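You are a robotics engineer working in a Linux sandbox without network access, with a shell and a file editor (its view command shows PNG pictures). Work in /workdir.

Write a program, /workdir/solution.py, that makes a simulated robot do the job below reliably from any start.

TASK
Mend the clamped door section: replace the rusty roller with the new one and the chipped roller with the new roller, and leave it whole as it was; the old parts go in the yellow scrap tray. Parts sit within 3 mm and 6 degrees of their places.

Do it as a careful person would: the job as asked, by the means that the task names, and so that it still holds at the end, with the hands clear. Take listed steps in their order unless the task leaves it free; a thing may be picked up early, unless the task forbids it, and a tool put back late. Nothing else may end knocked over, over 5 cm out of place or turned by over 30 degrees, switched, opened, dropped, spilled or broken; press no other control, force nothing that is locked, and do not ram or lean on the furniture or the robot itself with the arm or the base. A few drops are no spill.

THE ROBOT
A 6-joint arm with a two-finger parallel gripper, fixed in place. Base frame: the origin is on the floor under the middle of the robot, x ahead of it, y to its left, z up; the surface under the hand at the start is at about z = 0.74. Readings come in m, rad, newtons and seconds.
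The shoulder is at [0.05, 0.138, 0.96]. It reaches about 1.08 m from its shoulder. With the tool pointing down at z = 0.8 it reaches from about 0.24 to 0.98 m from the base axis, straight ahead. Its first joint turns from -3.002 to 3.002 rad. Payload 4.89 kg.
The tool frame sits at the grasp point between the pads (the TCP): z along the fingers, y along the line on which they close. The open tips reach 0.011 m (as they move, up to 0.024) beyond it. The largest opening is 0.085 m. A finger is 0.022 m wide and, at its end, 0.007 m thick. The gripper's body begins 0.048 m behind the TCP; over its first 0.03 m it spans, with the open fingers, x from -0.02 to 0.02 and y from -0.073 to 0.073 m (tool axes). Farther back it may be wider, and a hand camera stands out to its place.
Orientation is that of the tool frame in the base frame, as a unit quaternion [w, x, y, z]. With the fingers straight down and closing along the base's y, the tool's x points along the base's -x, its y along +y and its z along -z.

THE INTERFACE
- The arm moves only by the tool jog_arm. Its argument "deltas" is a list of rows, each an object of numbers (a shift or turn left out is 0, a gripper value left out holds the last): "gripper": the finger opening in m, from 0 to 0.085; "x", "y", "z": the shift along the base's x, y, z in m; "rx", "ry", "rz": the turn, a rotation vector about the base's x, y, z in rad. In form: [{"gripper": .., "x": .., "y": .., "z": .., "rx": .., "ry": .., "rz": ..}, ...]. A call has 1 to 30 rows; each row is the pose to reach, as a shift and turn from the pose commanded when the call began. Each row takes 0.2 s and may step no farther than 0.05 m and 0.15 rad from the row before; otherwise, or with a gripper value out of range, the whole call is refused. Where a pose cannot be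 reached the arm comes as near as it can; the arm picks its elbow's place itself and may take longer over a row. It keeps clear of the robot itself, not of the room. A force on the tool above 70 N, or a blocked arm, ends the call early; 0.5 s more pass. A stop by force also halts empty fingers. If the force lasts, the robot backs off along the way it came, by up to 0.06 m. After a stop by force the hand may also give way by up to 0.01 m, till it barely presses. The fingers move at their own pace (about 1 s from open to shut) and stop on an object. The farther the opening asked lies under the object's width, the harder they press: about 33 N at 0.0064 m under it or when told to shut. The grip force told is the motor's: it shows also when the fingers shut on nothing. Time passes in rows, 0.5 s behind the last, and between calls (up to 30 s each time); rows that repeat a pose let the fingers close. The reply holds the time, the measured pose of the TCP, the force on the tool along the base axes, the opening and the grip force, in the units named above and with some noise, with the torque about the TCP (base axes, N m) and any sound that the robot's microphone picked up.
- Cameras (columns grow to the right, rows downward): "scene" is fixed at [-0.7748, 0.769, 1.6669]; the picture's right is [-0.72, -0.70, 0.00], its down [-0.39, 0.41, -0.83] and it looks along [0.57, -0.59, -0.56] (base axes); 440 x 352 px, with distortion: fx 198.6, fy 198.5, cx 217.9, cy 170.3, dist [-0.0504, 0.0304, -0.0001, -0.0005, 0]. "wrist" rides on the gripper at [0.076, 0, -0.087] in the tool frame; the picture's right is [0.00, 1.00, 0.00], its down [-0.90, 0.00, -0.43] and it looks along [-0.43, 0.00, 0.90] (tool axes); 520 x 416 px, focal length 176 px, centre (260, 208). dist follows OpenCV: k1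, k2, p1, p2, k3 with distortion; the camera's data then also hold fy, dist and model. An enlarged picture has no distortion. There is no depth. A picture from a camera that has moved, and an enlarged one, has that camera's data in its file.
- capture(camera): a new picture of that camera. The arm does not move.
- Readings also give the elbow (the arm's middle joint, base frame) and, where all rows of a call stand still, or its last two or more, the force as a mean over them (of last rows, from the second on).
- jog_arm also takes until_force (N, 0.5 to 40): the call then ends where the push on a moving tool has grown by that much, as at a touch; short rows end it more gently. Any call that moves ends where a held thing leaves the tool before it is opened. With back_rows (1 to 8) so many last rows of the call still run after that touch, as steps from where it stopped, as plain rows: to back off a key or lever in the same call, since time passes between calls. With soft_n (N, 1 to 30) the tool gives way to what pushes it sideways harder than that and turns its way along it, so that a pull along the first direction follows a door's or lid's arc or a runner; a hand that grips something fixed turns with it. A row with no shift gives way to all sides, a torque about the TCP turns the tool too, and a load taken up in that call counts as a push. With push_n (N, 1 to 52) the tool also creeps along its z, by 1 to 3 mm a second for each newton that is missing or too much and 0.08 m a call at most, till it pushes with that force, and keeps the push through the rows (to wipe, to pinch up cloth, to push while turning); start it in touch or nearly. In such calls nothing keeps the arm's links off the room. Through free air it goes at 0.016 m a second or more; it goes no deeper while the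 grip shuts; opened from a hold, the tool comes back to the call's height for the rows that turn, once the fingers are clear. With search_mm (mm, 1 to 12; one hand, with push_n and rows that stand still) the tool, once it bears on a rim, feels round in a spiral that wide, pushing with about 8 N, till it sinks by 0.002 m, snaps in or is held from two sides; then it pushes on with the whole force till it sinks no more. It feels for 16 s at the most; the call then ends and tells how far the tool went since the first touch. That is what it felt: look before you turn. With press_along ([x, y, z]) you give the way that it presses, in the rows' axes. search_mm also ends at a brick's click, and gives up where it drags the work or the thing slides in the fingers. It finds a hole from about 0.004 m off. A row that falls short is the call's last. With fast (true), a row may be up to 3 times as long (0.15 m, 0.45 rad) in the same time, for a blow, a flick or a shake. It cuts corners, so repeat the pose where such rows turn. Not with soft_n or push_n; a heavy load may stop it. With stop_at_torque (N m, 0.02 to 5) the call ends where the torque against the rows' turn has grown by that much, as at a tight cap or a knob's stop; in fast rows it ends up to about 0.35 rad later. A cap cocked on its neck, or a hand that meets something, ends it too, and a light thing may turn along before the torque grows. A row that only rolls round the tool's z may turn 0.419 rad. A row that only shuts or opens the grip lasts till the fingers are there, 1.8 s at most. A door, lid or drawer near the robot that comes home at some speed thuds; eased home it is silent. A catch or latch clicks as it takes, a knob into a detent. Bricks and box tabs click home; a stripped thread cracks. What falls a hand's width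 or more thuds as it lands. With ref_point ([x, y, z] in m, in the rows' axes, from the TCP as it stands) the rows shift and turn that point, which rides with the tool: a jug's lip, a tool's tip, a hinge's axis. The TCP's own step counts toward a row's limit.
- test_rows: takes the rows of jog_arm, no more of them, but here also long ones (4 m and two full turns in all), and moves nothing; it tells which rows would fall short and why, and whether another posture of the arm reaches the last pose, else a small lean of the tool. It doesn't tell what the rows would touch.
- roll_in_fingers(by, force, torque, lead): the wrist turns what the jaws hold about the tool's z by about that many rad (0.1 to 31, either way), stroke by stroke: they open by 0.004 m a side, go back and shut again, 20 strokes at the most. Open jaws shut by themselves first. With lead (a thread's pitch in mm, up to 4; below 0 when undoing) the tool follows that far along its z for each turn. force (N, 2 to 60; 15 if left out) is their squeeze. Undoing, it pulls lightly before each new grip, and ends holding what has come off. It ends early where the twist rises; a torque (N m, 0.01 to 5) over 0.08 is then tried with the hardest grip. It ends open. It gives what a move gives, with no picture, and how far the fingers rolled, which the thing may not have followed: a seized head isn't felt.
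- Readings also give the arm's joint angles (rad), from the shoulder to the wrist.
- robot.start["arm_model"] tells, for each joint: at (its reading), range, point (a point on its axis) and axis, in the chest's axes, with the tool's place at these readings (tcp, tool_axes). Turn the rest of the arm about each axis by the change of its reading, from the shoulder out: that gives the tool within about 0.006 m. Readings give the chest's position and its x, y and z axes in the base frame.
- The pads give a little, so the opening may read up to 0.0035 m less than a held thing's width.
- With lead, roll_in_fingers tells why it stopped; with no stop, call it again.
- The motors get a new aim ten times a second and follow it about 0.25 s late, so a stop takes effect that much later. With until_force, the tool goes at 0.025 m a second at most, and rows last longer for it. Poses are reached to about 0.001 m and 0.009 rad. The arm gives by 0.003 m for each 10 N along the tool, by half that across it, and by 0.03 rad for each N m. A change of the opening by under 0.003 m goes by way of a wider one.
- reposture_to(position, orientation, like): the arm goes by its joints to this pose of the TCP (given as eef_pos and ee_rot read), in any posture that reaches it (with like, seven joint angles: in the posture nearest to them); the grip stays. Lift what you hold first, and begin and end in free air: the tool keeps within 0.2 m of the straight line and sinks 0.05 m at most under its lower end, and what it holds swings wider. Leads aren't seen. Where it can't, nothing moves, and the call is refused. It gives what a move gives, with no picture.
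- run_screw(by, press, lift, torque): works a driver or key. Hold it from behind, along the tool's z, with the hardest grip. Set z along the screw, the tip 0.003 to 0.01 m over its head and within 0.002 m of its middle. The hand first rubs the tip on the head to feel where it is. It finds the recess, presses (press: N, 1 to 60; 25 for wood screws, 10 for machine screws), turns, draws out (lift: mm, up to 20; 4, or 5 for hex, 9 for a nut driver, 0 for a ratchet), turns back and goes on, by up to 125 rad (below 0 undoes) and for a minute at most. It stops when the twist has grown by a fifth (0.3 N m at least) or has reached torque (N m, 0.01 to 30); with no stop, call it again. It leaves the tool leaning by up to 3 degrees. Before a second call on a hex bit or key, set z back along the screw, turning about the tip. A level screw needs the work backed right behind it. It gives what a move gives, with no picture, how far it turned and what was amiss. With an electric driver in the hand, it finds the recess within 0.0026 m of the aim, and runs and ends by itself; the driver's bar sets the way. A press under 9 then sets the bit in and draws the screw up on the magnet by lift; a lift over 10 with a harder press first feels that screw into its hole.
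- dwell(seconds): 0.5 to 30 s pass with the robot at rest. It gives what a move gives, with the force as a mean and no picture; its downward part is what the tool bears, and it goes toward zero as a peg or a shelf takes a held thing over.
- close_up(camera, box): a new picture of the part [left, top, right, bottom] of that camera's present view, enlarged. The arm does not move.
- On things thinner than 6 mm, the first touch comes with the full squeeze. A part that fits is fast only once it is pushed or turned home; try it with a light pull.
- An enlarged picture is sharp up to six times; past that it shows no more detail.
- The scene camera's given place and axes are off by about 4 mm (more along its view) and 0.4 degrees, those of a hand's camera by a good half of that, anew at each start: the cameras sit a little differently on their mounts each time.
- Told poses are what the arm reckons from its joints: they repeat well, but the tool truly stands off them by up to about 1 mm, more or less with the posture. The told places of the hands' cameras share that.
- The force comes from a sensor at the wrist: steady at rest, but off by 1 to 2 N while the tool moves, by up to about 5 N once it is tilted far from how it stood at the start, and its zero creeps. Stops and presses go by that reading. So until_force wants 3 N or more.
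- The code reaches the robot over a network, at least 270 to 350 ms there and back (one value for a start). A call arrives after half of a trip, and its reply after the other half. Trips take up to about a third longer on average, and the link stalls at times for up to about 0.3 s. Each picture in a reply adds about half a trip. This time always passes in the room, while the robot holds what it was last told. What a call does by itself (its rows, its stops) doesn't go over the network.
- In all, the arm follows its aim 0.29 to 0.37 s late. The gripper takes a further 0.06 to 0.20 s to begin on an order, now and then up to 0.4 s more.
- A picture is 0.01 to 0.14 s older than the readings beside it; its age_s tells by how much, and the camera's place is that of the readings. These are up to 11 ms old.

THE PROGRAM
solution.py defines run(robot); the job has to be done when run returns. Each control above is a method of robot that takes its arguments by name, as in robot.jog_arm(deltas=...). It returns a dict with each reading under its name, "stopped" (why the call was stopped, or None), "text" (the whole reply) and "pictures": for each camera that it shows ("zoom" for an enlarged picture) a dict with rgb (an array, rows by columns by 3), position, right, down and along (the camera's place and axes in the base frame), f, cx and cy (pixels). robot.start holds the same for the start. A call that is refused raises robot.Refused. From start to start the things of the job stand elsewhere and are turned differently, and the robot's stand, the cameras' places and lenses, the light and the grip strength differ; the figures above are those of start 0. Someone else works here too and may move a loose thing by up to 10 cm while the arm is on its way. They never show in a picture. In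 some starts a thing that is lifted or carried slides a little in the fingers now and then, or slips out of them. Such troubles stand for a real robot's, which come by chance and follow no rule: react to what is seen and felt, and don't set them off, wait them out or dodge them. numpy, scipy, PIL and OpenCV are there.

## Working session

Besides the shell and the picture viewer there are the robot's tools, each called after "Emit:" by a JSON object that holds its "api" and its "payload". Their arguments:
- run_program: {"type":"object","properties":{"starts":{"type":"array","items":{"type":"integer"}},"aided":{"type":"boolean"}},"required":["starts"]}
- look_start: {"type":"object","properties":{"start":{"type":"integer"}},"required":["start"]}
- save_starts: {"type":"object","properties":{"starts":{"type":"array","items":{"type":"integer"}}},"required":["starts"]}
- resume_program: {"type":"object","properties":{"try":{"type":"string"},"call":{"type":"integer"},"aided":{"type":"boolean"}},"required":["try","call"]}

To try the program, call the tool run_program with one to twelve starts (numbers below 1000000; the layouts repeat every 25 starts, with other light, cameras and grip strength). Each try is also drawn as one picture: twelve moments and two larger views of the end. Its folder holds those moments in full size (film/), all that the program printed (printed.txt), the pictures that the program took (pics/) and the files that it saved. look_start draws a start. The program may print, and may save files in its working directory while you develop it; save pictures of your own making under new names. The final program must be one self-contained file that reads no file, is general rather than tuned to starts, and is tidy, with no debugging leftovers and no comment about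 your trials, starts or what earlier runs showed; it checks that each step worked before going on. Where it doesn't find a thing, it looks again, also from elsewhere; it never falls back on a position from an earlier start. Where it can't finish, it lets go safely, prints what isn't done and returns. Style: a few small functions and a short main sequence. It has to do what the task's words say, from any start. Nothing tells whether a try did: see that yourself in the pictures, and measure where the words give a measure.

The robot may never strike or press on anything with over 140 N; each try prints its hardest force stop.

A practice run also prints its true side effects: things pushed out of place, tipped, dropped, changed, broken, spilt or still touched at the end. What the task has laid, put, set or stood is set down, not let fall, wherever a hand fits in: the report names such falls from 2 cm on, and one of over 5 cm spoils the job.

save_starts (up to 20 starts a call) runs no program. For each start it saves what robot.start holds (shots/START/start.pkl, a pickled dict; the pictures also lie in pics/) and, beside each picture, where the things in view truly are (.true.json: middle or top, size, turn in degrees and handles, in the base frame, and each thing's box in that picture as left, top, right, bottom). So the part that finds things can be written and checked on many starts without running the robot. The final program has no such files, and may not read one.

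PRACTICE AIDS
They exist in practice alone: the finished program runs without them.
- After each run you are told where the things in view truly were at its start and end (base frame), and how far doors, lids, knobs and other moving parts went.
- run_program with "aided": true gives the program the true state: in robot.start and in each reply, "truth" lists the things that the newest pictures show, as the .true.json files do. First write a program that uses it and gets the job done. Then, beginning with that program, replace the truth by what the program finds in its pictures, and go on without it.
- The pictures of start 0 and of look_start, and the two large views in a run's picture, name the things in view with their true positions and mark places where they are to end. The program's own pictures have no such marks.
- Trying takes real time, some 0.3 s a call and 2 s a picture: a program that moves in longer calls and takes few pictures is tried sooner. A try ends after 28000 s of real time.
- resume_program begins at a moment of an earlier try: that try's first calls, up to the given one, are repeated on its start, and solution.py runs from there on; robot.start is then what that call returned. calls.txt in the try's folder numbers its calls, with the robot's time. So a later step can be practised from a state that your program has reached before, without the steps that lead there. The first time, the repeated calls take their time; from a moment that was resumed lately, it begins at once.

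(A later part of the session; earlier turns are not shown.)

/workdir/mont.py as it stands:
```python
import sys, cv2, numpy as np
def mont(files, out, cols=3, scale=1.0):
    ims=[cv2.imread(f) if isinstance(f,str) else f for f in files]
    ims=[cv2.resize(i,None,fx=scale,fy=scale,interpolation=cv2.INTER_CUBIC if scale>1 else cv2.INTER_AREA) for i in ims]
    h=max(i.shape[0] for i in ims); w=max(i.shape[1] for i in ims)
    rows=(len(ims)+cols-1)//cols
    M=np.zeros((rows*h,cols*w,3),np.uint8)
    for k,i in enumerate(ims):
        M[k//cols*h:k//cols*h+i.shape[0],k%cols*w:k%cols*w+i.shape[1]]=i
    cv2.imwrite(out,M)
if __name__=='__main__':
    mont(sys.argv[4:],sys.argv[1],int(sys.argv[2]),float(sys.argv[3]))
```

```bash
cd /workdir && ls && cat mk.sh && cat base.py vis.py
```

```text
base.py
base0.py
cal.pkl
cal.py
dat.py
dev.py
dev0.py
ex.py
job.py
lay.py
lib0.py
log.py
mk.sh
mont.py
pics
runs
rv.py
shots
solution.py
start0
t1.py
t2.py
t3.py
t4.py
t5.py
t6.py
t7.py
tools.py
trace.py
v
vis.py
vis0.py
#!/bin/bash
cd /workdir
cat base.py vis.py job.py > dev.py
if [ "$1" = final ]; then cp dev.py solution.py; else cat dev.py trace.py log.py > solution.py; fi
python3 -c "import ast;ast.parse(open('solution.py').read())"; wc -l dev.py
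"""Mends the clamped door section: both worn rollers out, two new ones in."""
from collections import namedtuple
from itertools import product

import cv2
import numpy as np
from scipy import ndimage
from scipy.optimize import least_squares
from scipy.spatial.transform import Rotation

inv = np.linalg.inv


class Miss(Exception):
    """A step did not work out."""


# ---------------------------------------------------------------- geometry

def frame(x=0.0, y=0.0, z=0.0, yaw=0.0, pitch=0.0, roll=0.0):
    """A pose as a 4 x 4 matrix."""
    T = np.eye(4)
    T[:3, :3] = Rotation.from_euler("ZYX", [yaw, pitch, roll]).as_matrix()
    T[:3, 3] = x, y, z
    return T


def nudge(step):
    """A pose from a shift and a rotation vector."""
    T = frame(*step[:3])
    T[:3, :3] = Rotation.from_rotvec(step[3:6]).as_matrix()
    return T


def carry(T, points):
    return np.asarray(points, float) @ T[:3, :3].T + T[:3, 3]


def rotvec(T):
    return Rotation.from_matrix(T[:3, :3]).as_rotvec()


def heading(T):
    return np.arctan2(T[1, 0], T[0, 0])


def apart(A, B):
    return np.linalg.norm(A[:3, 3] - B[:3, 3])


def level(T, z, yaw=None):
    """The level pose at height z over T."""
    return frame(T[0, 3], T[1, 3], z, heading(T) if yaw is None else yaw)


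def camera_pose(picture):
    T = frame(*picture["position"])
    T[:3, :3] = np.transpose([picture["right"], picture["down"], picture["along"]])
    return T


def line(a, b, z=0.0, gap=0.003):
    """Points along an edge, each as place and tangent."""
    a, b = np.array([*a, z]), np.array([*b, z])
    length = np.linalg.norm(b - a)
    count = max(2, round(length / gap))
    return np.array([[a + (b - a) * (k + 0.5) / count, (b - a) / length] for k in range(count)])


def box(width, depth, z=0.0, gap=0.003, corner=0.002):
    x, y, c = width / 2, depth / 2, corner
    return np.vstack([line((c - x, s * y), (x - c, s * y), z, gap) for s in (-1, 1)]
                     + [line((s * x, c - y), (s * x, y - c), z, gap) for s in (-1, 1)])


def ring(x, y, radius, z=0.0, count=24):
    turns = np.linspace(0, 2 * np.pi, count, endpoint=False)
    return np.array([[(x + radius * np.cos(t), y + radius * np.sin(t), z), (-np.sin(t), np.cos(t), 0)] for t in turns])


def cloud(x, y, z, gap=0.004):
    """Points that fill a box given by its three ranges."""
    return np.array(list(product(*(np.linspace(a, b, int(abs(b - a) / gap) + 2) for a, b in (x, y, z)))))


# Fingers down and closing along a thing's x, the camera on its -y side.
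DOWN = frame(yaw=np.pi / 2, pitch=np.pi)
BENCH = 0.74


# ---------------------------------------------------------------- arm

class Arm:
    def __init__(self, robot):
        self.robot = robot
        self.read(robot.start)
        self.aim = self.pose
        joint = np.array(robot.start["arm_model"]["point"]) + robot.start["chest position"]
        axis = np.array(robot.start["arm_model"]["axis"][1])
        flat = joint - np.outer((joint - joint[0]) @ axis, axis)
        self.root, self.offset = joint[0], (joint[5] - joint[0]) @ axis
        self.span = np.linalg.norm(flat[3] - flat[1]) + np.linalg.norm(flat[4] - flat[3])
        self.wrist = np.linalg.norm((joint[6] - joint[5]) @ np.cross(axis, self.pose[:3, 2]))
        self.hand = (self.pose[:3, 3] - joint[5]) @ self.pose[:3, 2]
        self.lens = robot.start["pictures"]["wrist"]
        self.mount = inv(self.pose) @ camera_pose(self.lens)
        self.correction = np.eye(4)

    def read(self, reply):
        self.reply = reply
        self.pose = frame(*reply["eef_pos"])
        self.pose[:3, :3] = Rotation.from_quat(np.roll(reply["ee_rot"], -1)).as_matrix()
        self.width = reply["gripper_width"]
        return reply

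    def posture(self, T):
        """How far the arm is stretched (1 is straight) and the last joint's angle at a tool pose."""
        w = T[:3, 3] - self.hand * T[:3, 2] - self.root
        swing = np.arctan2(w[1], w[0]) - np.arcsin(min(1, self.offset / np.hypot(w[0], w[1])))
        axis = np.array([-np.sin(swing), np.cos(swing), 0])
        out = np.cross(T[:3, 2], axis)
        out /= np.linalg.norm(out)
        stretch = np.linalg.norm(w - self.offset * axis - self.wrist * out) / self.span
        return stretch, np.arctan2(out @ T[:3, 1], -out @ T[:3, 0])

    def reaches(self, *poses):
        return all(0.3 < stretch < 0.988 and abs(roll) < 2.98 for stretch, roll in map(self.posture, poses))

    def move(self, goal, step=0.04, gripper=None, **options):
        """Goes straight to a pose, rolling the hand the way round that the last joint allows; tells what stopped it."""
        start = self.aim
        roll = self.posture(goal)[1] - self.posture(start)[1]
        shift = goal[:3, 3] - start[:3, 3]
        swing = rotvec(goal @ frame(yaw=-roll) @ inv(start))
        count = int(max(np.linalg.norm(shift) / step, (abs(roll) + np.linalg.norm(swing)) / 0.13)) + 1
        path = [nudge([0, 0, 0, *swing * s]) @ start @ frame(yaw=roll * s) for s in np.arange(1, count + 1) / count]
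        for k, T in enumerate(path):
            T[:3, 3] = start[:3, 3] + shift * (k + 1) / count
        path.append(path[-1])
        for leg in (path[k:k + 22] for k in range(0, len(path), 22)):
            rows = [dict(zip(("x", "y", "z", "rx", "ry", "rz"), map(float, [*(T - self.aim)[:3, 3], *rotvec(T @ inv(self.aim))])))
                    for T in leg]
            if gripper is not None:
                rows[0]["gripper"] = gripper
            stopped = self.read(self.robot.jog_arm(deltas=rows, **options))["stopped"]
            self.aim = leg[-1]
            if stopped or apart(self.aim, self.pose) > 0.01:
                self.aim = self.pose
                return stopped or "the arm fell short"
        # Rows count from the commanded pose, which is not told: the readings pull its estimate along.
        lag = inv(self.aim) @ self.pose
        self.aim = self.aim @ nudge(0.35 * np.r_[lag[:3, 3], rotvec(lag)])

    def go(self, goal, gripper=None):
        stopped = self.move(goal, gripper=gripper)
        if stopped:
            raise Miss(stopped)

    def feel(self, goal, force, step=0.002):
        """Creeps toward a pose; tells whether something stopped the hand."""
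        return self.move(goal, step, until_force=force)

    def grip(self, opening):
        self.read(self.robot.jog_arm(deltas=[{"gripper": opening}, {}, {}]))

    def rise(self, z):
        """Goes up to at least that height."""
        if self.pose[2, 3] < z - 0.002:
            self.go(frame(z=z - self.aim[2, 3]) @ self.aim)

    def hover(self, place, height):
        """Points the hand at a place from that far off, leaning back as far as its reach asks for."""
        for lean in np.arange(0, 1.0, 0.1):
            T = place @ frame(roll=lean) @ frame(z=height) @ DOWN
            if self.reaches(T):
                return self.go(T)

    def zoom(self, place, radius):
        """An enlarged picture of what lies round a place."""
        x, y, z = carry(inv(self.pose @ self.mount), place[:3, 3])
        rows, columns = self.lens["rgb"].shape[:2]
        half = np.clip(self.lens["f"] * radius / z, rows / 12, rows / 2) * np.array([columns / rows, 1])
        middle = np.array([self.lens["cx"], self.lens["cy"]]) + self.lens["f"] * np.array([x, y]) / z
        middle = np.clip(middle, half, [columns, rows] - half)
        window = np.round([*middle - half, *middle + half]).astype(int).tolist()
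        return View(self.robot.close_up(camera="wrist", box=window)["pictures"]["zoom"], self.correction)


# ---------------------------------------------------------------- pictures

class View:
    """A picture with the camera's pose."""

    def __init__(self, picture, correction):
        self.picture, self.rgb = picture, picture["rgb"].astype(np.float32)
        self.f, self.middle = picture["f"], np.array([picture["cx"], picture["cy"]]) - 0.5
        self.camera = camera_pose(picture) @ correction

    def pixel(self, points):
        p = carry(inv(self.camera), points)
        return self.middle + self.f * p[..., :2] / np.maximum(p[..., 2:], 1e-3)

    def sample(self, pixels):
        """The colours at these pixels; NaN outside the picture."""
        grid = pixels.astype(np.float32).reshape(-1, pixels.shape[-2], 2)
        colours = cv2.remap(self.rgb, grid, None, cv2.INTER_LINEAR, borderValue=(np.nan,) * 3)
        return colours.reshape(*pixels.shape[:-1], 3)

    def tint(self, pose, x, y, radius):
        """The usual colour on a circle of a thing's top face."""
        colours = self.sample(self.pixel(carry(pose, ring(x, y, radius)[:, 0])))
        colours = colours[~np.isnan(colours[:, 0])]
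        return np.median(colours, 0) + 5 if len(colours) else np.full(3, np.nan)

    def plan(self, plane, radius, cell):
        """The picture down to the fingertips as seen from straight above on a plane, rows along its y."""
        ticks = np.arange(-round(radius / cell), round(radius / cell) + 1) * cell
        x, y = np.meshgrid(ticks, ticks)
        pixels = self.pixel(carry(plane, np.dstack([x, y, 0 * x])))
        pixels[pixels[..., 1] > self.middle[1] + 0.11 * self.f] = -9
        return self.sample(pixels), ticks

    def search(self, outline, plane, radius, cell, turns, count=1):
        """The poses on a plane at which an outline best meets the picture's edges."""
        half = int(np.linalg.norm(outline[:, 0], axis=1).max() / cell) + 1
        image, ticks = self.plan(plane, radius + half * cell, cell)
        image, ticks = np.log(image + 20), ticks[half:]
        gx, gy = (np.nan_to_num(cv2.Sobel(image, -1, *d) / 8) for d in ((1, 0), (0, 1)))
        field = ((gx + 1j * gy) ** 2).sum(2) / ((gx ** 2 + gy ** 2).sum(2) + 0.001)
        field = cv2.GaussianBlur(np.dstack([field.real, field.imag]).astype(np.float32), (0, 0), 0.7)
        scores = []
        for turn in turns:
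            place, tangent = (carry(frame(yaw=turn), outline[:, k]) for k in (0, 1))
            across = -(tangent[:, 0] + 1j * tangent[:, 1]) ** 2 / len(outline)
            template = np.zeros((2 * half + 1, 2 * half + 1, 2), np.float32)
            column, row = (np.round(place[:, :2] / cell).astype(int) + half).T
            np.add.at(template, (row, column), np.c_[across.real, across.imag])
            scores.append(cv2.matchTemplate(field, template, cv2.TM_CCORR))
        best, which = np.max(scores, 0), np.argmax(scores, 0)
        rows, columns = np.nonzero(best == ndimage.maximum_filter(best, int(1.5 * half)))
        order = np.argsort(-best[rows, columns])[:count]
        return [plane @ frame(ticks[c], ticks[r], 0, turns[which[r, c]]) for r, c in zip(rows[order], columns[order])]

    def edges(self, outline, pose, reach):
        """For each point of an outline: the nearest clear edge across it, the way across, how clear it is,
        and whether the picture shows it."""
        points = carry(pose, outline[:, 0])
        at = self.pixel(points)
        along = self.pixel(carry(pose, outline[:, 0] + 1e-4 * outline[:, 1])) - at
        along /= np.linalg.norm(along, axis=1, keepdims=True)
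        across = along[:, ::-1] * (1, -1)
        reach = max(1.5, reach * self.f / np.linalg.norm(points - self.camera[:3, 3], axis=1).min())
        steps = np.arange(-int(2 * reach) - 6, int(2 * reach) + 7) / 2
        lines = at[:, None] + steps[:, None] * across[:, None]
        profile = np.log(np.mean([self.sample(lines + k * along[:, None]) for k in (-1, 0, 1)], 0) + 20)
        slope = np.nan_to_num(np.linalg.norm(ndimage.gaussian_filter1d(profile, 1.6, 1, 1), axis=2)) * 2
        peak = (slope >= np.roll(slope, 1, 1)) & (slope > np.roll(slope, -1, 1)) & (abs(steps) <= reach)
        merit = peak * slope / (slope + 0.03) * np.exp(-(steps / reach) ** 2)
        k = np.clip(merit.argmax(1), 1, len(steps) - 2)
        a, b, c = (slope[np.arange(len(k)), k + d] for d in (-1, 0, 1))
        offset = steps[k] + np.clip((a - c) / (a - 2 * b + c - 1e-9), -1, 1) / 4
        clear = (merit.max(1) > 0) * b ** 2 / (b ** 2 + 0.015 ** 2)
        return at + offset[:, None] * across, across, clear, ~np.isnan(profile).any((1, 2))


def fit(views, outline, pose, reach=0.004, free=(0, 1, 5)):
    """Draws an outline onto the edges in the views; gives its pose and the share of it that was found."""
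    def moved(x):
        step = np.zeros(6)
        step[list(free)] = x
        return pose @ nudge(step)

    def misses(x):
        points = carry(moved(x), outline[:, 0])
        return ((np.vstack([view.pixel(points) for view in views]) - at) * across).sum(1)

    for reach in np.geomspace(reach, 0.0008, 4):
        at, across, clear, shown = map(np.concatenate, zip(*(view.edges(outline, pose, reach) for view in views)))
        x = least_squares(lambda x: np.r_[misses(x) * clear, 20 * x], np.zeros(len(free)), loss="cauchy",
                          f_scale=reach * 600, x_scale=1e-3).x
        share = np.sum(clear * shown * (abs(misses(x)) < 1.5)) / max(shown.sum(), 0.4 * len(outline))
        pose = moved(x)
    return pose, share
```

```bash
cd /workdir && cat job.py && cat log.py trace.py rv.py lay.py
```

```text
# ---------------------------------------------------------------- the parts
# A thing's pose is that of the middle of its top face. The door's x runs along it, its y into the pockets.

def is_new_roller(view, pose):
    face, hole, axle = view.tint(pose, 0, 0, 0.02), view.tint(pose, 0, 0.0105, 0.0028), view.tint(pose, 0, -0.0135, 0.0015)
    return face.max() < 1.4 * face.min() and hole.sum() < 0.62 * face.sum() and 1.5 < axle[0] / axle[2] * face[2] / face[0] < 3


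def is_worn_roller(view, pose):
    face, hole = view.tint(pose, 0, 0, 0.02), view.tint(pose, 0, 0.0105, 0.0028)
    return hole.sum() < 0.8 * face.sum() and not is_new_roller(view, pose)


def is_yellow(view, pose, radius=0.05):
    red, green, blue = view.tint(pose, 0, 0, radius)
    return green > 1.8 * blue and red > 0.85 * green


def is_block(view, pose):
    face = view.tint(pose, 0, 0, 0.012)
    return face[0] > 1.2 * face[2] and all(view.tint(pose, x, 0, 0.0025).sum() < 0.7 * face.sum() for x in (-0.022, 0.022))


def is_anything(view, pose):
    return True


Part = namedtuple("Part", "name outline size cell turns test")
ROLLER_OUTLINE = np.vstack([box(0.052, 0.045, corner=0.003), ring(0, 0.0105, 0.0039, count=30), ring(0, -0.0135, 0.0035, count=16)])
NEW = Part("new roller", ROLLER_OUTLINE, (0.052, 0.045, 0.019), 0.0015, np.radians(range(0, 360, 6)), is_new_roller)
WORN = NEW._replace(name="worn roller", test=is_worn_roller)
TRAY = Part("scrap tray", box(0.13, 0.17, gap=0.005, corner=0.008), (0.13, 0.17, 0.03), 0.003, np.radians(range(-90, 90, 3)), is_yellow)
BLOCK = Part("rivet block", np.vstack([box(0.09, 0.044, gap=0.005, corner=0.004), ring(0.022, 0, 0.004), ring(-0.022, 0, 0.004)]),
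             (0.09, 0.044, 0.03), 0.0015, np.radians(range(-90, 90, 4)), is_block)
STRIP = Part("cover strip", np.vstack([box(0.38, 0.024, gap=0.004, corner=0.004)]
                                      + [line((x, -0.008), (x, 0.008), gap=0.001) for x in (-0.19, 0.19)]),
             (0.38, 0.024, 0.014), 0.003, np.radians(range(-90, 90)), is_anything)
RIVET = Part("rivet", ring(0, 0, 0.0055), (0.014, 0.014, 0.037), 0.0005, [0], lambda view, pose: is_yellow(view, pose, 0.003))
DOOR = np.vstack([line((-0.23, -0.021), (0.23, -0.021), gap=0.006)] + [edge for s in (-1, 1) for edge in (
    line((s * 0.23, -0.021), (s * 0.23, 0.024), gap=0.002), line((s * 0.204, 0.024), (s * 0.23, 0.024)),
    line((s * 0.204, 0.024), (s * 0.204, 0.038), gap=0.002), line((s * 0.12, 0.038), (s * 0.204, 0.038)),
    line((s * 0.067, 0.027), (s * 0.067, 0.07), 0.005), line((s * 0.093, 0.027), (s * 0.093, 0.07), 0.005))])
DOOR_TOP = BENCH + 0.052
# The door with its clamps and their feet, as boxes.
DOOR_SOLIDS = np.array([[(-0.23, 0.23), (-0.021, 0.024), (-0.03, 0)], [(-0.204, 0.204), (-0.021, 0.038), (-0.03, 0)],
                        [(-0.19, 0.19), (-0.012, 0.012), (0, 0.014)]]
                       + [[(x - 0.013, x + 0.013), (0.027, 0.072), (-0.03, 0.013)] for x in (-0.08, 0.08)]
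                       + [[(x - 0.04, x + 0.04), (-0.025, 0.08), (-0.052, -0.027)] for x in (-0.08, 0.08)]
                       + [[(x - 0.026, x + 0.026), (-0.043, 0), (-0.024, -0.005)] for x in (-0.165, 0.165)])
HOLES = [frame(x) for x in (-0.022, 0.022)]


def fingertip(opening):
    """How far the fingers reach beyond the tool point."""
    return np.interp(opening, [0, 0.03, 0.052, 0.064, 0.085], [0.0244, 0.024, 0.0213, 0.019, 0.0115])


def hand(opening):
    """Points of the hand in the tool frame: fingers, linkage, body and camera."""
    y = opening / 2
    return np.vstack([cloud((-0.011, 0.011), (s * y, s * (y + 0.012)), (-0.024, fingertip(opening))) for s in (-1, 1)]
                     + [cloud((-0.015, 0.015), (-y - 0.033, y + 0.033), (-0.09, -0.024), 0.01),
                        cloud((-0.054, 0.04), (-0.04, 0.04), (-0.2, -0.08), 0.02),
                        cloud((0.04, 0.098), (-0.015, 0.015), (-0.115, -0.08), 0.015)])


def body(part):
    """A part as a box in its own frame."""
    x, y, z = part.size
    return np.array([(-x / 2, x / 2), (-y / 2, y / 2), (-z, 0)])


# ---------------------------------------------------------------- finding things

def find_door(arm):
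    """Sweeps the bench for the door section."""
    whole = np.vstack([DOOR, STRIP.outline + [(0, 0, 0.014), (0, 0, 0)]])
    ahead = np.arctan2(arm.pose[1, 3], arm.pose[0, 3]) - np.pi / 2
    for turn in (0, 0.6, 1.2, 0.3, -0.6, -1.2):
        front = frame(yaw=ahead + turn)
        arm.go(front @ frame(0, 0.5, BENCH + 0.41, roll=0.4) @ DOWN, gripper=0.085)
        plane = front @ frame(0, 0.7, DOOR_TOP)
        guess = arm.zoom(plane, 1).search(whole, plane, 0.5, 0.005, np.radians(range(-90, 90, 2)))[0]
        arm.hover(guess, 0.26)
        view = arm.zoom(guess, 0.22)
        door, share = fit([view], whole, view.search(whole, guess, 0.03, 0.002, np.radians(range(-6, 7)))[0])
        if share > 0.55:
            return door
    raise Miss("the door section was not found")


def spot(view, part, near, radius):
    """The poses of the parts of a kind that a picture shows round a place, nearest first."""
    found = [fit([view], part.outline, guess, 2 * part.cell)
             for guess in view.search(part.outline, near, radius, part.cell, part.turns, 4)]
    return sorted((pose for pose, share in found if share > 0.6 and part.test(view, pose)), key=lambda T: apart(T, near))


def locate(arm, door, part, near):
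    """Looks for a part near a place, then all over the bench; gives its pose and a picture from above it."""
    places = [near]
    for grid in (product((-0.33, 0, 0.33), (0.12, -0.18)), product((-0.5, -0.17, 0.17, 0.5), (0.2, -0.05))):
        places += sorted((door @ frame(x, y) for x, y in grid), key=lambda T: apart(T, near))
    arm.rise(DOOR_TOP + 0.1)
    for place in places:
        for _ in range(3):
            place = level(place, BENCH + part.size[2], heading(door))
            arm.hover(place, 0.28)
            view = arm.zoom(place, max(0.18, 0.55 * part.size[0]))
            poses = spot(view, part, place, 0.22)
            if not poses:
                break
            if apart(poses[0], place) < 0.03:
                return poses[0], view
            place = poses[0]
    raise Miss(f"no {part.name} was found")


def calibrate(arm, block):
    """Finds how the camera sits on its mount from three views of the rivet block; gives the block's pose."""
    holes = np.array([T[:3, 3] for T in HOLES])
    pictures, seen = [], []
    for turn, height in ((0, 0.1), (1.5, 0.1), (-1.5, 0.06)):
        arm.hover(block @ frame(yaw=turn), height)
        view = arm.zoom(block, 0.05)
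        pose = view.search(BLOCK.outline, block, 0.03, 0.001, np.radians([-4, 0, 4]))[0]
        pose, share = fit([view], BLOCK.outline, pose, 0.003, (0, 1, 2, 5))
        pictures.append(view.picture)
        seen.append(view.pixel(carry(pose, holes)))

    def misses(x):
        points = carry(block @ frame(x[6], x[7], 0, x[8]), holes)
        pixels = [View(picture, nudge(x)).pixel(points) for picture in pictures]
        return np.r_[np.ravel(pixels) - np.ravel(seen), x[:3] / 0.005, x[3:6] / 0.008]

    result = least_squares(misses, np.zeros(9), x_scale=1e-3)
    note('cal', result.x, abs(result.fun).max())
    if abs(result.fun).max() > 3:
        raise Miss("the views of the rivet block disagree")
    arm.correction = nudge(result.x)
    return block @ frame(*result.x[6:8], 0, result.x[8])


def end_views(arm, pose):
    """Close pictures of both ends of the strip or door."""
    arm.rise(DOOR_TOP + 0.1)
    views = []
    for end in sorted((pose @ frame(x) for x in (-0.18, 0.18)), key=lambda T: apart(T, arm.pose)):
        arm.hover(end, 0.1)
        views.append(arm.zoom(end, 0.06))
    return views


def measure_door(arm, guess):
    views = end_views(arm, guess)
    door, share = fit(views, DOOR, guess, 0.008)
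    fit(views, STRIP.outline, door @ frame(z=0.014), 0.002)
    return door


# ---------------------------------------------------------------- room for the hand

def elbow_room(view, door, middle, radius, own=()):
    """From a picture, a function that tells how far some points stay from all that stands round a place.

    The door is known; anything else but bare bench is taken for a steep hill."""
    cell = 0.003
    plane = level(middle, BENCH, heading(door))
    image, ticks = view.plan(plane, radius, cell)
    image = cv2.GaussianBlur(np.log(image + 20), (0, 0), 0.6)
    plain = np.hypot(*(np.linalg.norm(d, axis=2) for d in np.gradient(image, axis=(0, 1)))) < 0.05
    known = np.zeros(plain.shape, np.uint8)
    eye = carry(inv(plane), view.camera[:3, 3])
    for pose, solid in [(door, solid) for solid in DOOR_SOLIDS] + list(own):
        rays = carry(inv(plane) @ pose, list(product(*solid))) - eye
        shade = eye[:2] - rays[:, :2] * eye[2] / rays[:, 2:]
        cv2.fillConvexPoly(known, cv2.convexHull(np.round((shade - ticks[0]) / cell).astype(np.int32)), 1)
    known = ndimage.binary_dilation(known, iterations=4)
    labels, _ = ndimage.label(ndimage.binary_opening(plain, iterations=2) | known)
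    central = labels[np.hypot(*np.meshgrid(ticks, ticks)) < radius / 2]
    bare = labels == np.bincount(central[central > 0], minlength=1).argmax()
    beside = cell * (ndimage.distance_transform_edt(bare) - ndimage.distance_transform_edt(~bare))
    cv2.imwrite(f'room{_S["n"]}.png', np.hstack([np.nan_to_num(np.exp(image) - 20)[::-1, :, ::-1], np.dstack([bare * 255, plain * 128, known * 255])[::-1]]).astype(np.uint8))

    def clearance(points):
        x, y, z = carry(inv(plane), points).T
        side = ndimage.map_coordinates(beside, (np.array([y, x]) - ticks[0]) / cell, order=1, mode="nearest")
        local = carry(inv(door), points)[:, None]
        gaps = np.maximum(DOOR_SOLIDS[..., 0] - local, local - DOOR_SOLIDS[..., 1]).max(2)
        return min(gaps.min(), np.maximum(side, side + (z - 0.02) / 3).min())
    return clearance


def roomiest(arm, clearance, options, enough):
    """Of (tool pose, points that ride with it, cost) the pose in reach that has most room for its cost."""
    scores = [(min(clearance(carry(T, points)), enough) - cost, k) for k, (T, points, cost) in enumerate(options)
              if arm.reaches(T, frame(z=0.09) @ T, frame(z=0.16) @ T)]
    if not scores:
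        raise Miss("out of reach")
    note('room', max(scores)[0], options[max(scores)[1]][2], len(scores))
    return options[max(scores)[1]][0]


def free_place(arm, door, part, grip, wish, turns):
    """A tool pose that sets a part down on bare bench before the door, near the wished place."""
    middle = level(door @ frame(wish[0] / 2, -0.18), BENCH + part.size[2])
    arm.rise(DOOR_TOP + 0.1)
    arm.hover(middle, 0.28)
    clearance = elbow_room(arm.zoom(middle, 0.3), door, middle, 0.36)
    points = np.vstack([hand(0.07), carry(inv(grip), cloud(*body(part), 0.01))])
    options = [(level(door @ frame(x, y, 0, turn), middle[2, 3]) @ grip, points, 0.05 * np.hypot(x - wish[0], y - wish[1]) + 0.005 * abs(turn))
               for x in np.arange(-0.24, 0.25, 0.03) for y in np.arange(-0.29, -0.08, 0.02) for turn in turns]
    return roomiest(arm, clearance, options, 0.035)


# ---------------------------------------------------------------- handling

def travel(arm, goal, height, gripper=None):
    """Goes up, over at that height, and down to a pose."""
    arm.rise(height)
    arm.go(frame(z=max(0, height - goal[2, 3])) @ goal, gripper)
    arm.go(goal)


def take(arm, part, pose, grip, width, opening):
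    """Grips a part after a last look; gives its pose in the tool frame."""
    travel(arm, frame(z=0.035) @ pose @ grip, DOOR_TOP + 0.06, opening)
    if part is not STRIP:
        view = arm.zoom(pose, 0.7 * part.size[0])
        pose, share = fit([view], part.outline, pose, 0.003, (0, 1, 5)[:2 + (len(part.turns) > 1)])
        if share < 0.5 or not part.test(view, pose):
            raise Miss(f"the {part.name} is not where it was")
        arm.go(frame(z=0.03) @ pose @ grip)
    if arm.feel(pose @ grip, 6, 0.003):
        raise Miss(f"the fingers met something on their way to the {part.name}")
    arm.grip(0)
    if abs(arm.width - width) > 0.005:
        raise Miss(f"the {part.name} is not in the fingers")
    arm.zoom(pose, min(0.04, part.size[0] * 2))
    return inv(arm.pose) @ pose


def set_down(arm, goal, opening):
    """Lowers what is held till it bears on something, and lets go."""
    travel(arm, frame(z=0.01) @ goal, DOOR_TOP + 0.055)
    arm.zoom(arm.pose @ frame(z=0.02), 0.04)
    arm.feel(frame(z=-0.008) @ goal, 3, 0.001)
    arm.grip(opening)
    arm.rise(DOOR_TOP + 0.06)


STRIP_GRIP = frame(z=0.012, yaw=np.pi / 2) @ DOWN
RIVET_GRIP = frame(z=0.0155) @ DOWN
ROLLER_GRIP = frame(0, -0.0235, 0.0045) @ DOWN


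def park_strip(arm, door):
    goal = free_place(arm, door, STRIP, STRIP_GRIP, (0, -0.26), [0])
    hold = take(arm, STRIP, door @ frame(z=0.014), STRIP_GRIP, 0.024, 0.045)
    arm.move(frame(z=0.02) @ arm.aim, 0.003)
    set_down(arm, goal, 0.045)
    return goal @ hold


def refit_strip(arm, door, parked):
    pose, view = locate(arm, door, STRIP, parked)
    pose, share = fit(end_views(arm, pose), STRIP.outline, pose, 0.003)
    hold = take(arm, STRIP, pose, STRIP_GRIP, 0.024, 0.045)
    goal = door @ frame(z=0.014) @ inv(hold)
    travel(arm, frame(z=0.016) @ goal, DOOR_TOP + 0.055)
    arm.zoom(arm.pose @ frame(z=0.02), 0.04)
    arm.feel(frame(z=-0.008) @ goal, 20, 0.001)
    note('strip off by', (arm.pose - goal)[:3, 3])
    arm.grip(0.045)
    views = end_views(arm, door @ frame(z=0.014))
    fit(views, STRIP.outline, door @ frame(z=0.014), 0.003)
    fit(views, STRIP.outline, door @ frame(z=0.014), 0.003, (0, 1, 2, 4, 5))


def move_rivet(arm, pose, hole, force):
    hold = take(arm, RIVET, pose, RIVET_GRIP, 0.014, 0.035)
    was = arm.pose @ hold
    arm.move(frame(z=0.03) @ arm.aim, 0.004)
    goal = hole @ inv(hold)
    travel(arm, frame(z=0.03) @ goal, DOOR_TOP + 0.075)
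    arm.zoom(arm.pose @ frame(z=0.035), 0.03)
    arm.feel(frame(z=-0.008) @ goal, force, 0.002)
    note('rivet off by', (arm.pose - goal)[:3, 3])
    if arm.pose[2, 3] > goal[2, 3] + 0.002:
        raise Miss("the rivet did not go in")
    arm.grip(0.035)
    return was


def scrap_roller(arm, door, pocket):
    tray, view = locate(arm, door, TRAY, door @ frame(0.33))
    clearance = elbow_room(view, door, tray, 0.12)
    points = np.vstack([hand(0.064), carry(inv(ROLLER_GRIP), cloud(*body(WORN), 0.01))])
    options = [(tray @ frame(0, y + 0.006, -0.007 + 0.012 * lean, roll=lean) @ ROLLER_GRIP, points, 0.1 * lean - 0.03 * y)
               for y in (-0.037, 0.037) for lean in np.arange(0, 0.7, 0.05)]
    goal = roomiest(arm, clearance, options, 0.01)
    travel(arm, frame(z=0.035) @ pocket @ ROLLER_GRIP, DOOR_TOP + 0.06, 0.07)
    arm.zoom(pocket, 0.05)
    if arm.feel(pocket @ ROLLER_GRIP, 6, 0.003):
        raise Miss("the fingers met something")
    arm.grip(0)
    if arm.feel(pocket @ frame(y=-0.045) @ inv(pocket) @ arm.aim, 15, 0.003):
        raise Miss("the roller is stuck")
    arm.zoom(arm.pose @ frame(z=0.02), 0.04)
    set_down(arm, goal, 0.064)


def stage_roller(arm, door, pocket):
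    pose, view = locate(arm, door, NEW, door @ frame(-0.26, 0.09))
    clearance = elbow_room(view, door, pose, 0.16, [(pose, body(NEW) + [(0, 0), (-0.01, 0), (0, 0)])])
    points = hand(0.066)
    options = [(pose @ frame(0, y, -0.015 + 0.011 * abs(lean), turn, roll=lean) @ frame(z=fingertip(0.066)) @ DOWN, points, 0.005 * abs(lean) + cost)
               for y, turns, cost in [(y, (0, np.pi), 0.08 * abs(y)) for y in (-0.026, -0.02, -0.01, 0, 0.01, 0.02)] + [(-0.005, (-np.pi / 2, np.pi / 2), 0.003)]
               for turn in turns for lean in np.arange(-0.6, 0.61, 0.15)]
    grip = inv(pose) @ roomiest(arm, clearance, options, 0.012)
    goal = free_place(arm, door, NEW, grip, (carry(inv(door), pocket[:3, 3])[0], -0.12), (0, -0.8, 0.8, -1.6, 1.6))
    arm.go(frame(z=0.16) @ pose @ grip, 0.066)
    hold = take(arm, NEW, pose, grip, 0.053, 0.066)
    set_down(arm, goal, 0.066)
    return level(goal @ hold, BENCH + 0.019)


def insert_roller(arm, door, pose, pocket):
    hold = take(arm, NEW, pose, ROLLER_GRIP, 0.052, 0.066)
    mouth = pocket @ frame(y=-0.04) @ inv(hold)
    travel(arm, mouth, pocket[2, 3] + 0.01)
    arm.zoom(arm.pose @ hold, 0.04)
    goal = pocket @ inv(hold)
    for lift in (0.0004, 0.0011, -0.0003, 0.0018, -0.001):
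        arm.go(frame(z=lift) @ mouth)
        arm.feel(pocket @ frame(0, 0.004, lift) @ inv(hold), 6, 0.0025)
        note('roller off by', carry(inv(pocket), (arm.pose @ hold)[:3, 3]))
        if apart(arm.pose, goal) < 0.003:
            break
    else:
        raise Miss("the roller did not go in")
    arm.grip(0.066)


def run(robot):
    arm = Arm(robot)
    door = find_door(arm)
    block = calibrate(arm, locate(arm, door, BLOCK, door @ frame(-0.325, -0.06))[0])
    door = measure_door(arm, door)
    parked = park_strip(arm, door)
    stand = block @ HOLES[1] @ frame(z=0.011)
    for x in (-0.165, 0.165):
        seat = move_rivet(arm, door @ frame(x, 0, 0.011), stand, 5)
        pocket = seat @ frame(0, -0.0105, -0.016)
        scrap_roller(arm, door, pocket)
        insert_roller(arm, door, stage_roller(arm, door, pocket), pocket)
        move_rivet(arm, stand, seat, 20)
    refit_strip(arm, door, parked)
    arm.rise(1.0)


# ================= development harness =================
import time as _time, traceback as _tb, pickle as _pk
_LOG = open('log.txt', 'w'); _S = {'D': np.eye(4), 'n': 0, 'depth': 0, 'pics': []}
def _p(T):
    E = inv(_S['D']) @ T
    return '(%.4f %.4f %.4f y%.1f)' % (*E[:3, 3], np.degrees(heading(E)))
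def _fmt(x):
    if isinstance(x, np.ndarray) and x.shape == (4, 4): return _p(x) if x[2, 3] > 0.5 else 'rel' + _fmt(np.r_[x[:3, 3]])
    if isinstance(x, np.ndarray): return np.array2string(x, precision=4, suppress_small=True) if x.size < 10 else '..'
    if isinstance(x, float): return '%.4f' % x
    if hasattr(x, 'name'): return x.name
    if isinstance(x, (tuple, list)): return '[' + ' '.join(map(_fmt, x)) + ']' if len(x) < 7 else '[..]'
    return str(x) if isinstance(x, (str, int, bool, type(None), np.bool_)) else '.'
def note(*a):
    print('  ' * _S['depth'] + ' '.join(map(_fmt, a)), file=_LOG, flush=True)
class _Proxy:
    def __init__(s, r): s._r = r; s.start = r.start; s.Refused = r.Refused
    def __getattr__(s, name):
        def call(**k):
            r = getattr(s._r, name)(**k); _S['n'] += 1
            if name in ('close_up', 'capture'):
                pic = list(r['pictures'].values())[0]
                _S['pics'].append(dict(pic, n=_S['n'], eef=r.get('eef_pos'), rot=r.get('ee_rot'), truth=r.get('truth')))
                note(f"#{_S['n']} pic{len(_S['pics'])-1}", *[f"{t['name'][:7]}{_p(frame(*t.get('centre', t.get('top')), np.radians(t.get('yaw', 0))))}t{t.get('tilt')}" for t in r.get('truth') or []
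                     if np.linalg.norm(np.array(t.get('centre', t.get('top'))) - _S['tcp']) < 0.13])
            elif 'eef_pos' in r:
                T = frame(*r['eef_pos']); T[:3, :3] = Rotation.from_quat(np.roll(r['ee_rot'], -1)).as_matrix(); _S['tcp'] = T[:3, 3]
                F = _S['D'][:3, :3].T @ r['force']
                extra = {a: b for a, b in r.items() if a not in _S['keys'] and not a.startswith(('joints allow', 'stop', 'mean', 'heard')) and a not in ('stopped', 'text', 'pictures', 'truth')}
                snd = [l for l in r['text'].splitlines() if 'sound' in l.lower() or 'hear' in l.lower()]
                note(f"#{_S['n']} t{r['clock']:.0f}", name[:3], len(k.get('deltas', [])), *[f'{a}={b}' for a, b in k.items() if a != 'deltas'], T @ inv(DOWN), 'lean%.0f' % np.degrees(np.arccos(min(1, -T[2, 2]))),
                     'F(%.1f %.1f %.1f)' % tuple(F), 'w%.4f' % r['gripper_width'], (r['stopped'] or '')[:60], *snd, str(extra) if extra else '')
            return r
        return call
def _wrap(f, name, quiet=False):
    def g(*a, **k):
        if not quiet: note('>', name, *[x for x in a if _fmt(x) != '.'])
        _S['depth'] += 1
        try: r = f(*a, **k)
        except Exception as e:
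            _S['depth'] -= 1; note('!', name, repr(e)); raise
        _S['depth'] -= 1
        if name in ('find_door', 'measure_door'): _S['D'] = level(r, 0)
        if r is not None: note('<', name, r)
        return r
    return g
for _n in _TRACE: globals()[_n] = _wrap(globals()[_n], _n, _n in ('fit',))
_run = run
def run(robot):
    _S['keys'] = set(robot.start); _S['tcp'] = np.array(robot.start['eef_pos'])
    if 'RESUME' in globals(): _S['D'] = RESUME
    try: _run(_Proxy(robot))
    except Exception: note(_tb.format_exc()); print('CRASH', _tb.format_exc()[-70:].splitlines()[-1])
    _pk.dump({'pics': _S['pics'], 'D': _S['D']}, open('pics.pkl', 'wb'))
_TRACE = 'fit find_door locate calibrate measure_door free_place take set_down park_strip refit_strip move_rivet scrap_roller stage_roller insert_roller'.split()
from dev import *
import pickle,glob,re
from mont import mont
def load(run):
    f=glob.glob(f'/workdir/runs/{run}*/pics.pkl')[-1]; d=pickle.load(open(f,'rb'))
    m=re.search(r'cal \[([^\]]*)\]',open(f.replace('pics.pkl','log.txt')).read().replace('\n ',' '))
    d['C']=nudge(np.array(m.group(1).split(),float)) if m else np.eye(4)
    d['views']=[View(p,d['C']) for p in d['pics']]
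    for p in d['pics']:
        if p.get('eef') is not None:
            T=frame(*p['eef']); T[:3,:3]=Rotation.from_quat(np.roll(p['rot'],-1)).as_matrix(); p['T']=T
    return d
def draw(v,items=(),label=''):
    im=v.rgb[...,::-1].astype(np.uint8).copy()
    for k,(o,P) in enumerate(items):
        for x,y in v.pixel(carry(P,o[:,0])):
            if abs(x)<3000 and abs(y)<3000: cv2.circle(im,(int(round(x)),int(round(y))),1,[(0,0,255),(0,255,0),(255,0,0)][k%3],-1)
    im=im[::-1,::-1].copy(); cv2.putText(im,str(label),(5,18),0,0.6,(255,0,255),2); return im
if __name__=='__main__':
    import sys
    d=load(sys.argv[1]); ks=list(map(int,sys.argv[2:])) or range(len(d['views']))
    ims=[draw(d['views'][k],label=k) for k in ks]
    mont(ims,'v/m.png',3 if len(ims)<10 else 4 if len(ims)<17 else 7,1 if len(ims)<10 else 0.75 if len(ims)<17 else 0.45)
import json,pickle,numpy as np
def layout(i):
    T=[]
    for c in ('scene','wrist'):
        for t in json.load(open(f'/workdir/shots/{i%25}/pics/000_{c}.true.json'))['things']:
            t.pop('box',None)
            if t not in T: T.append(t)
    return T
def frame(i):
    s=[t for t in layout(i) if t['name']=='cover strip'][0]
    return np.array(s['centre'][:2]),np.radians(s['yaw'])
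```

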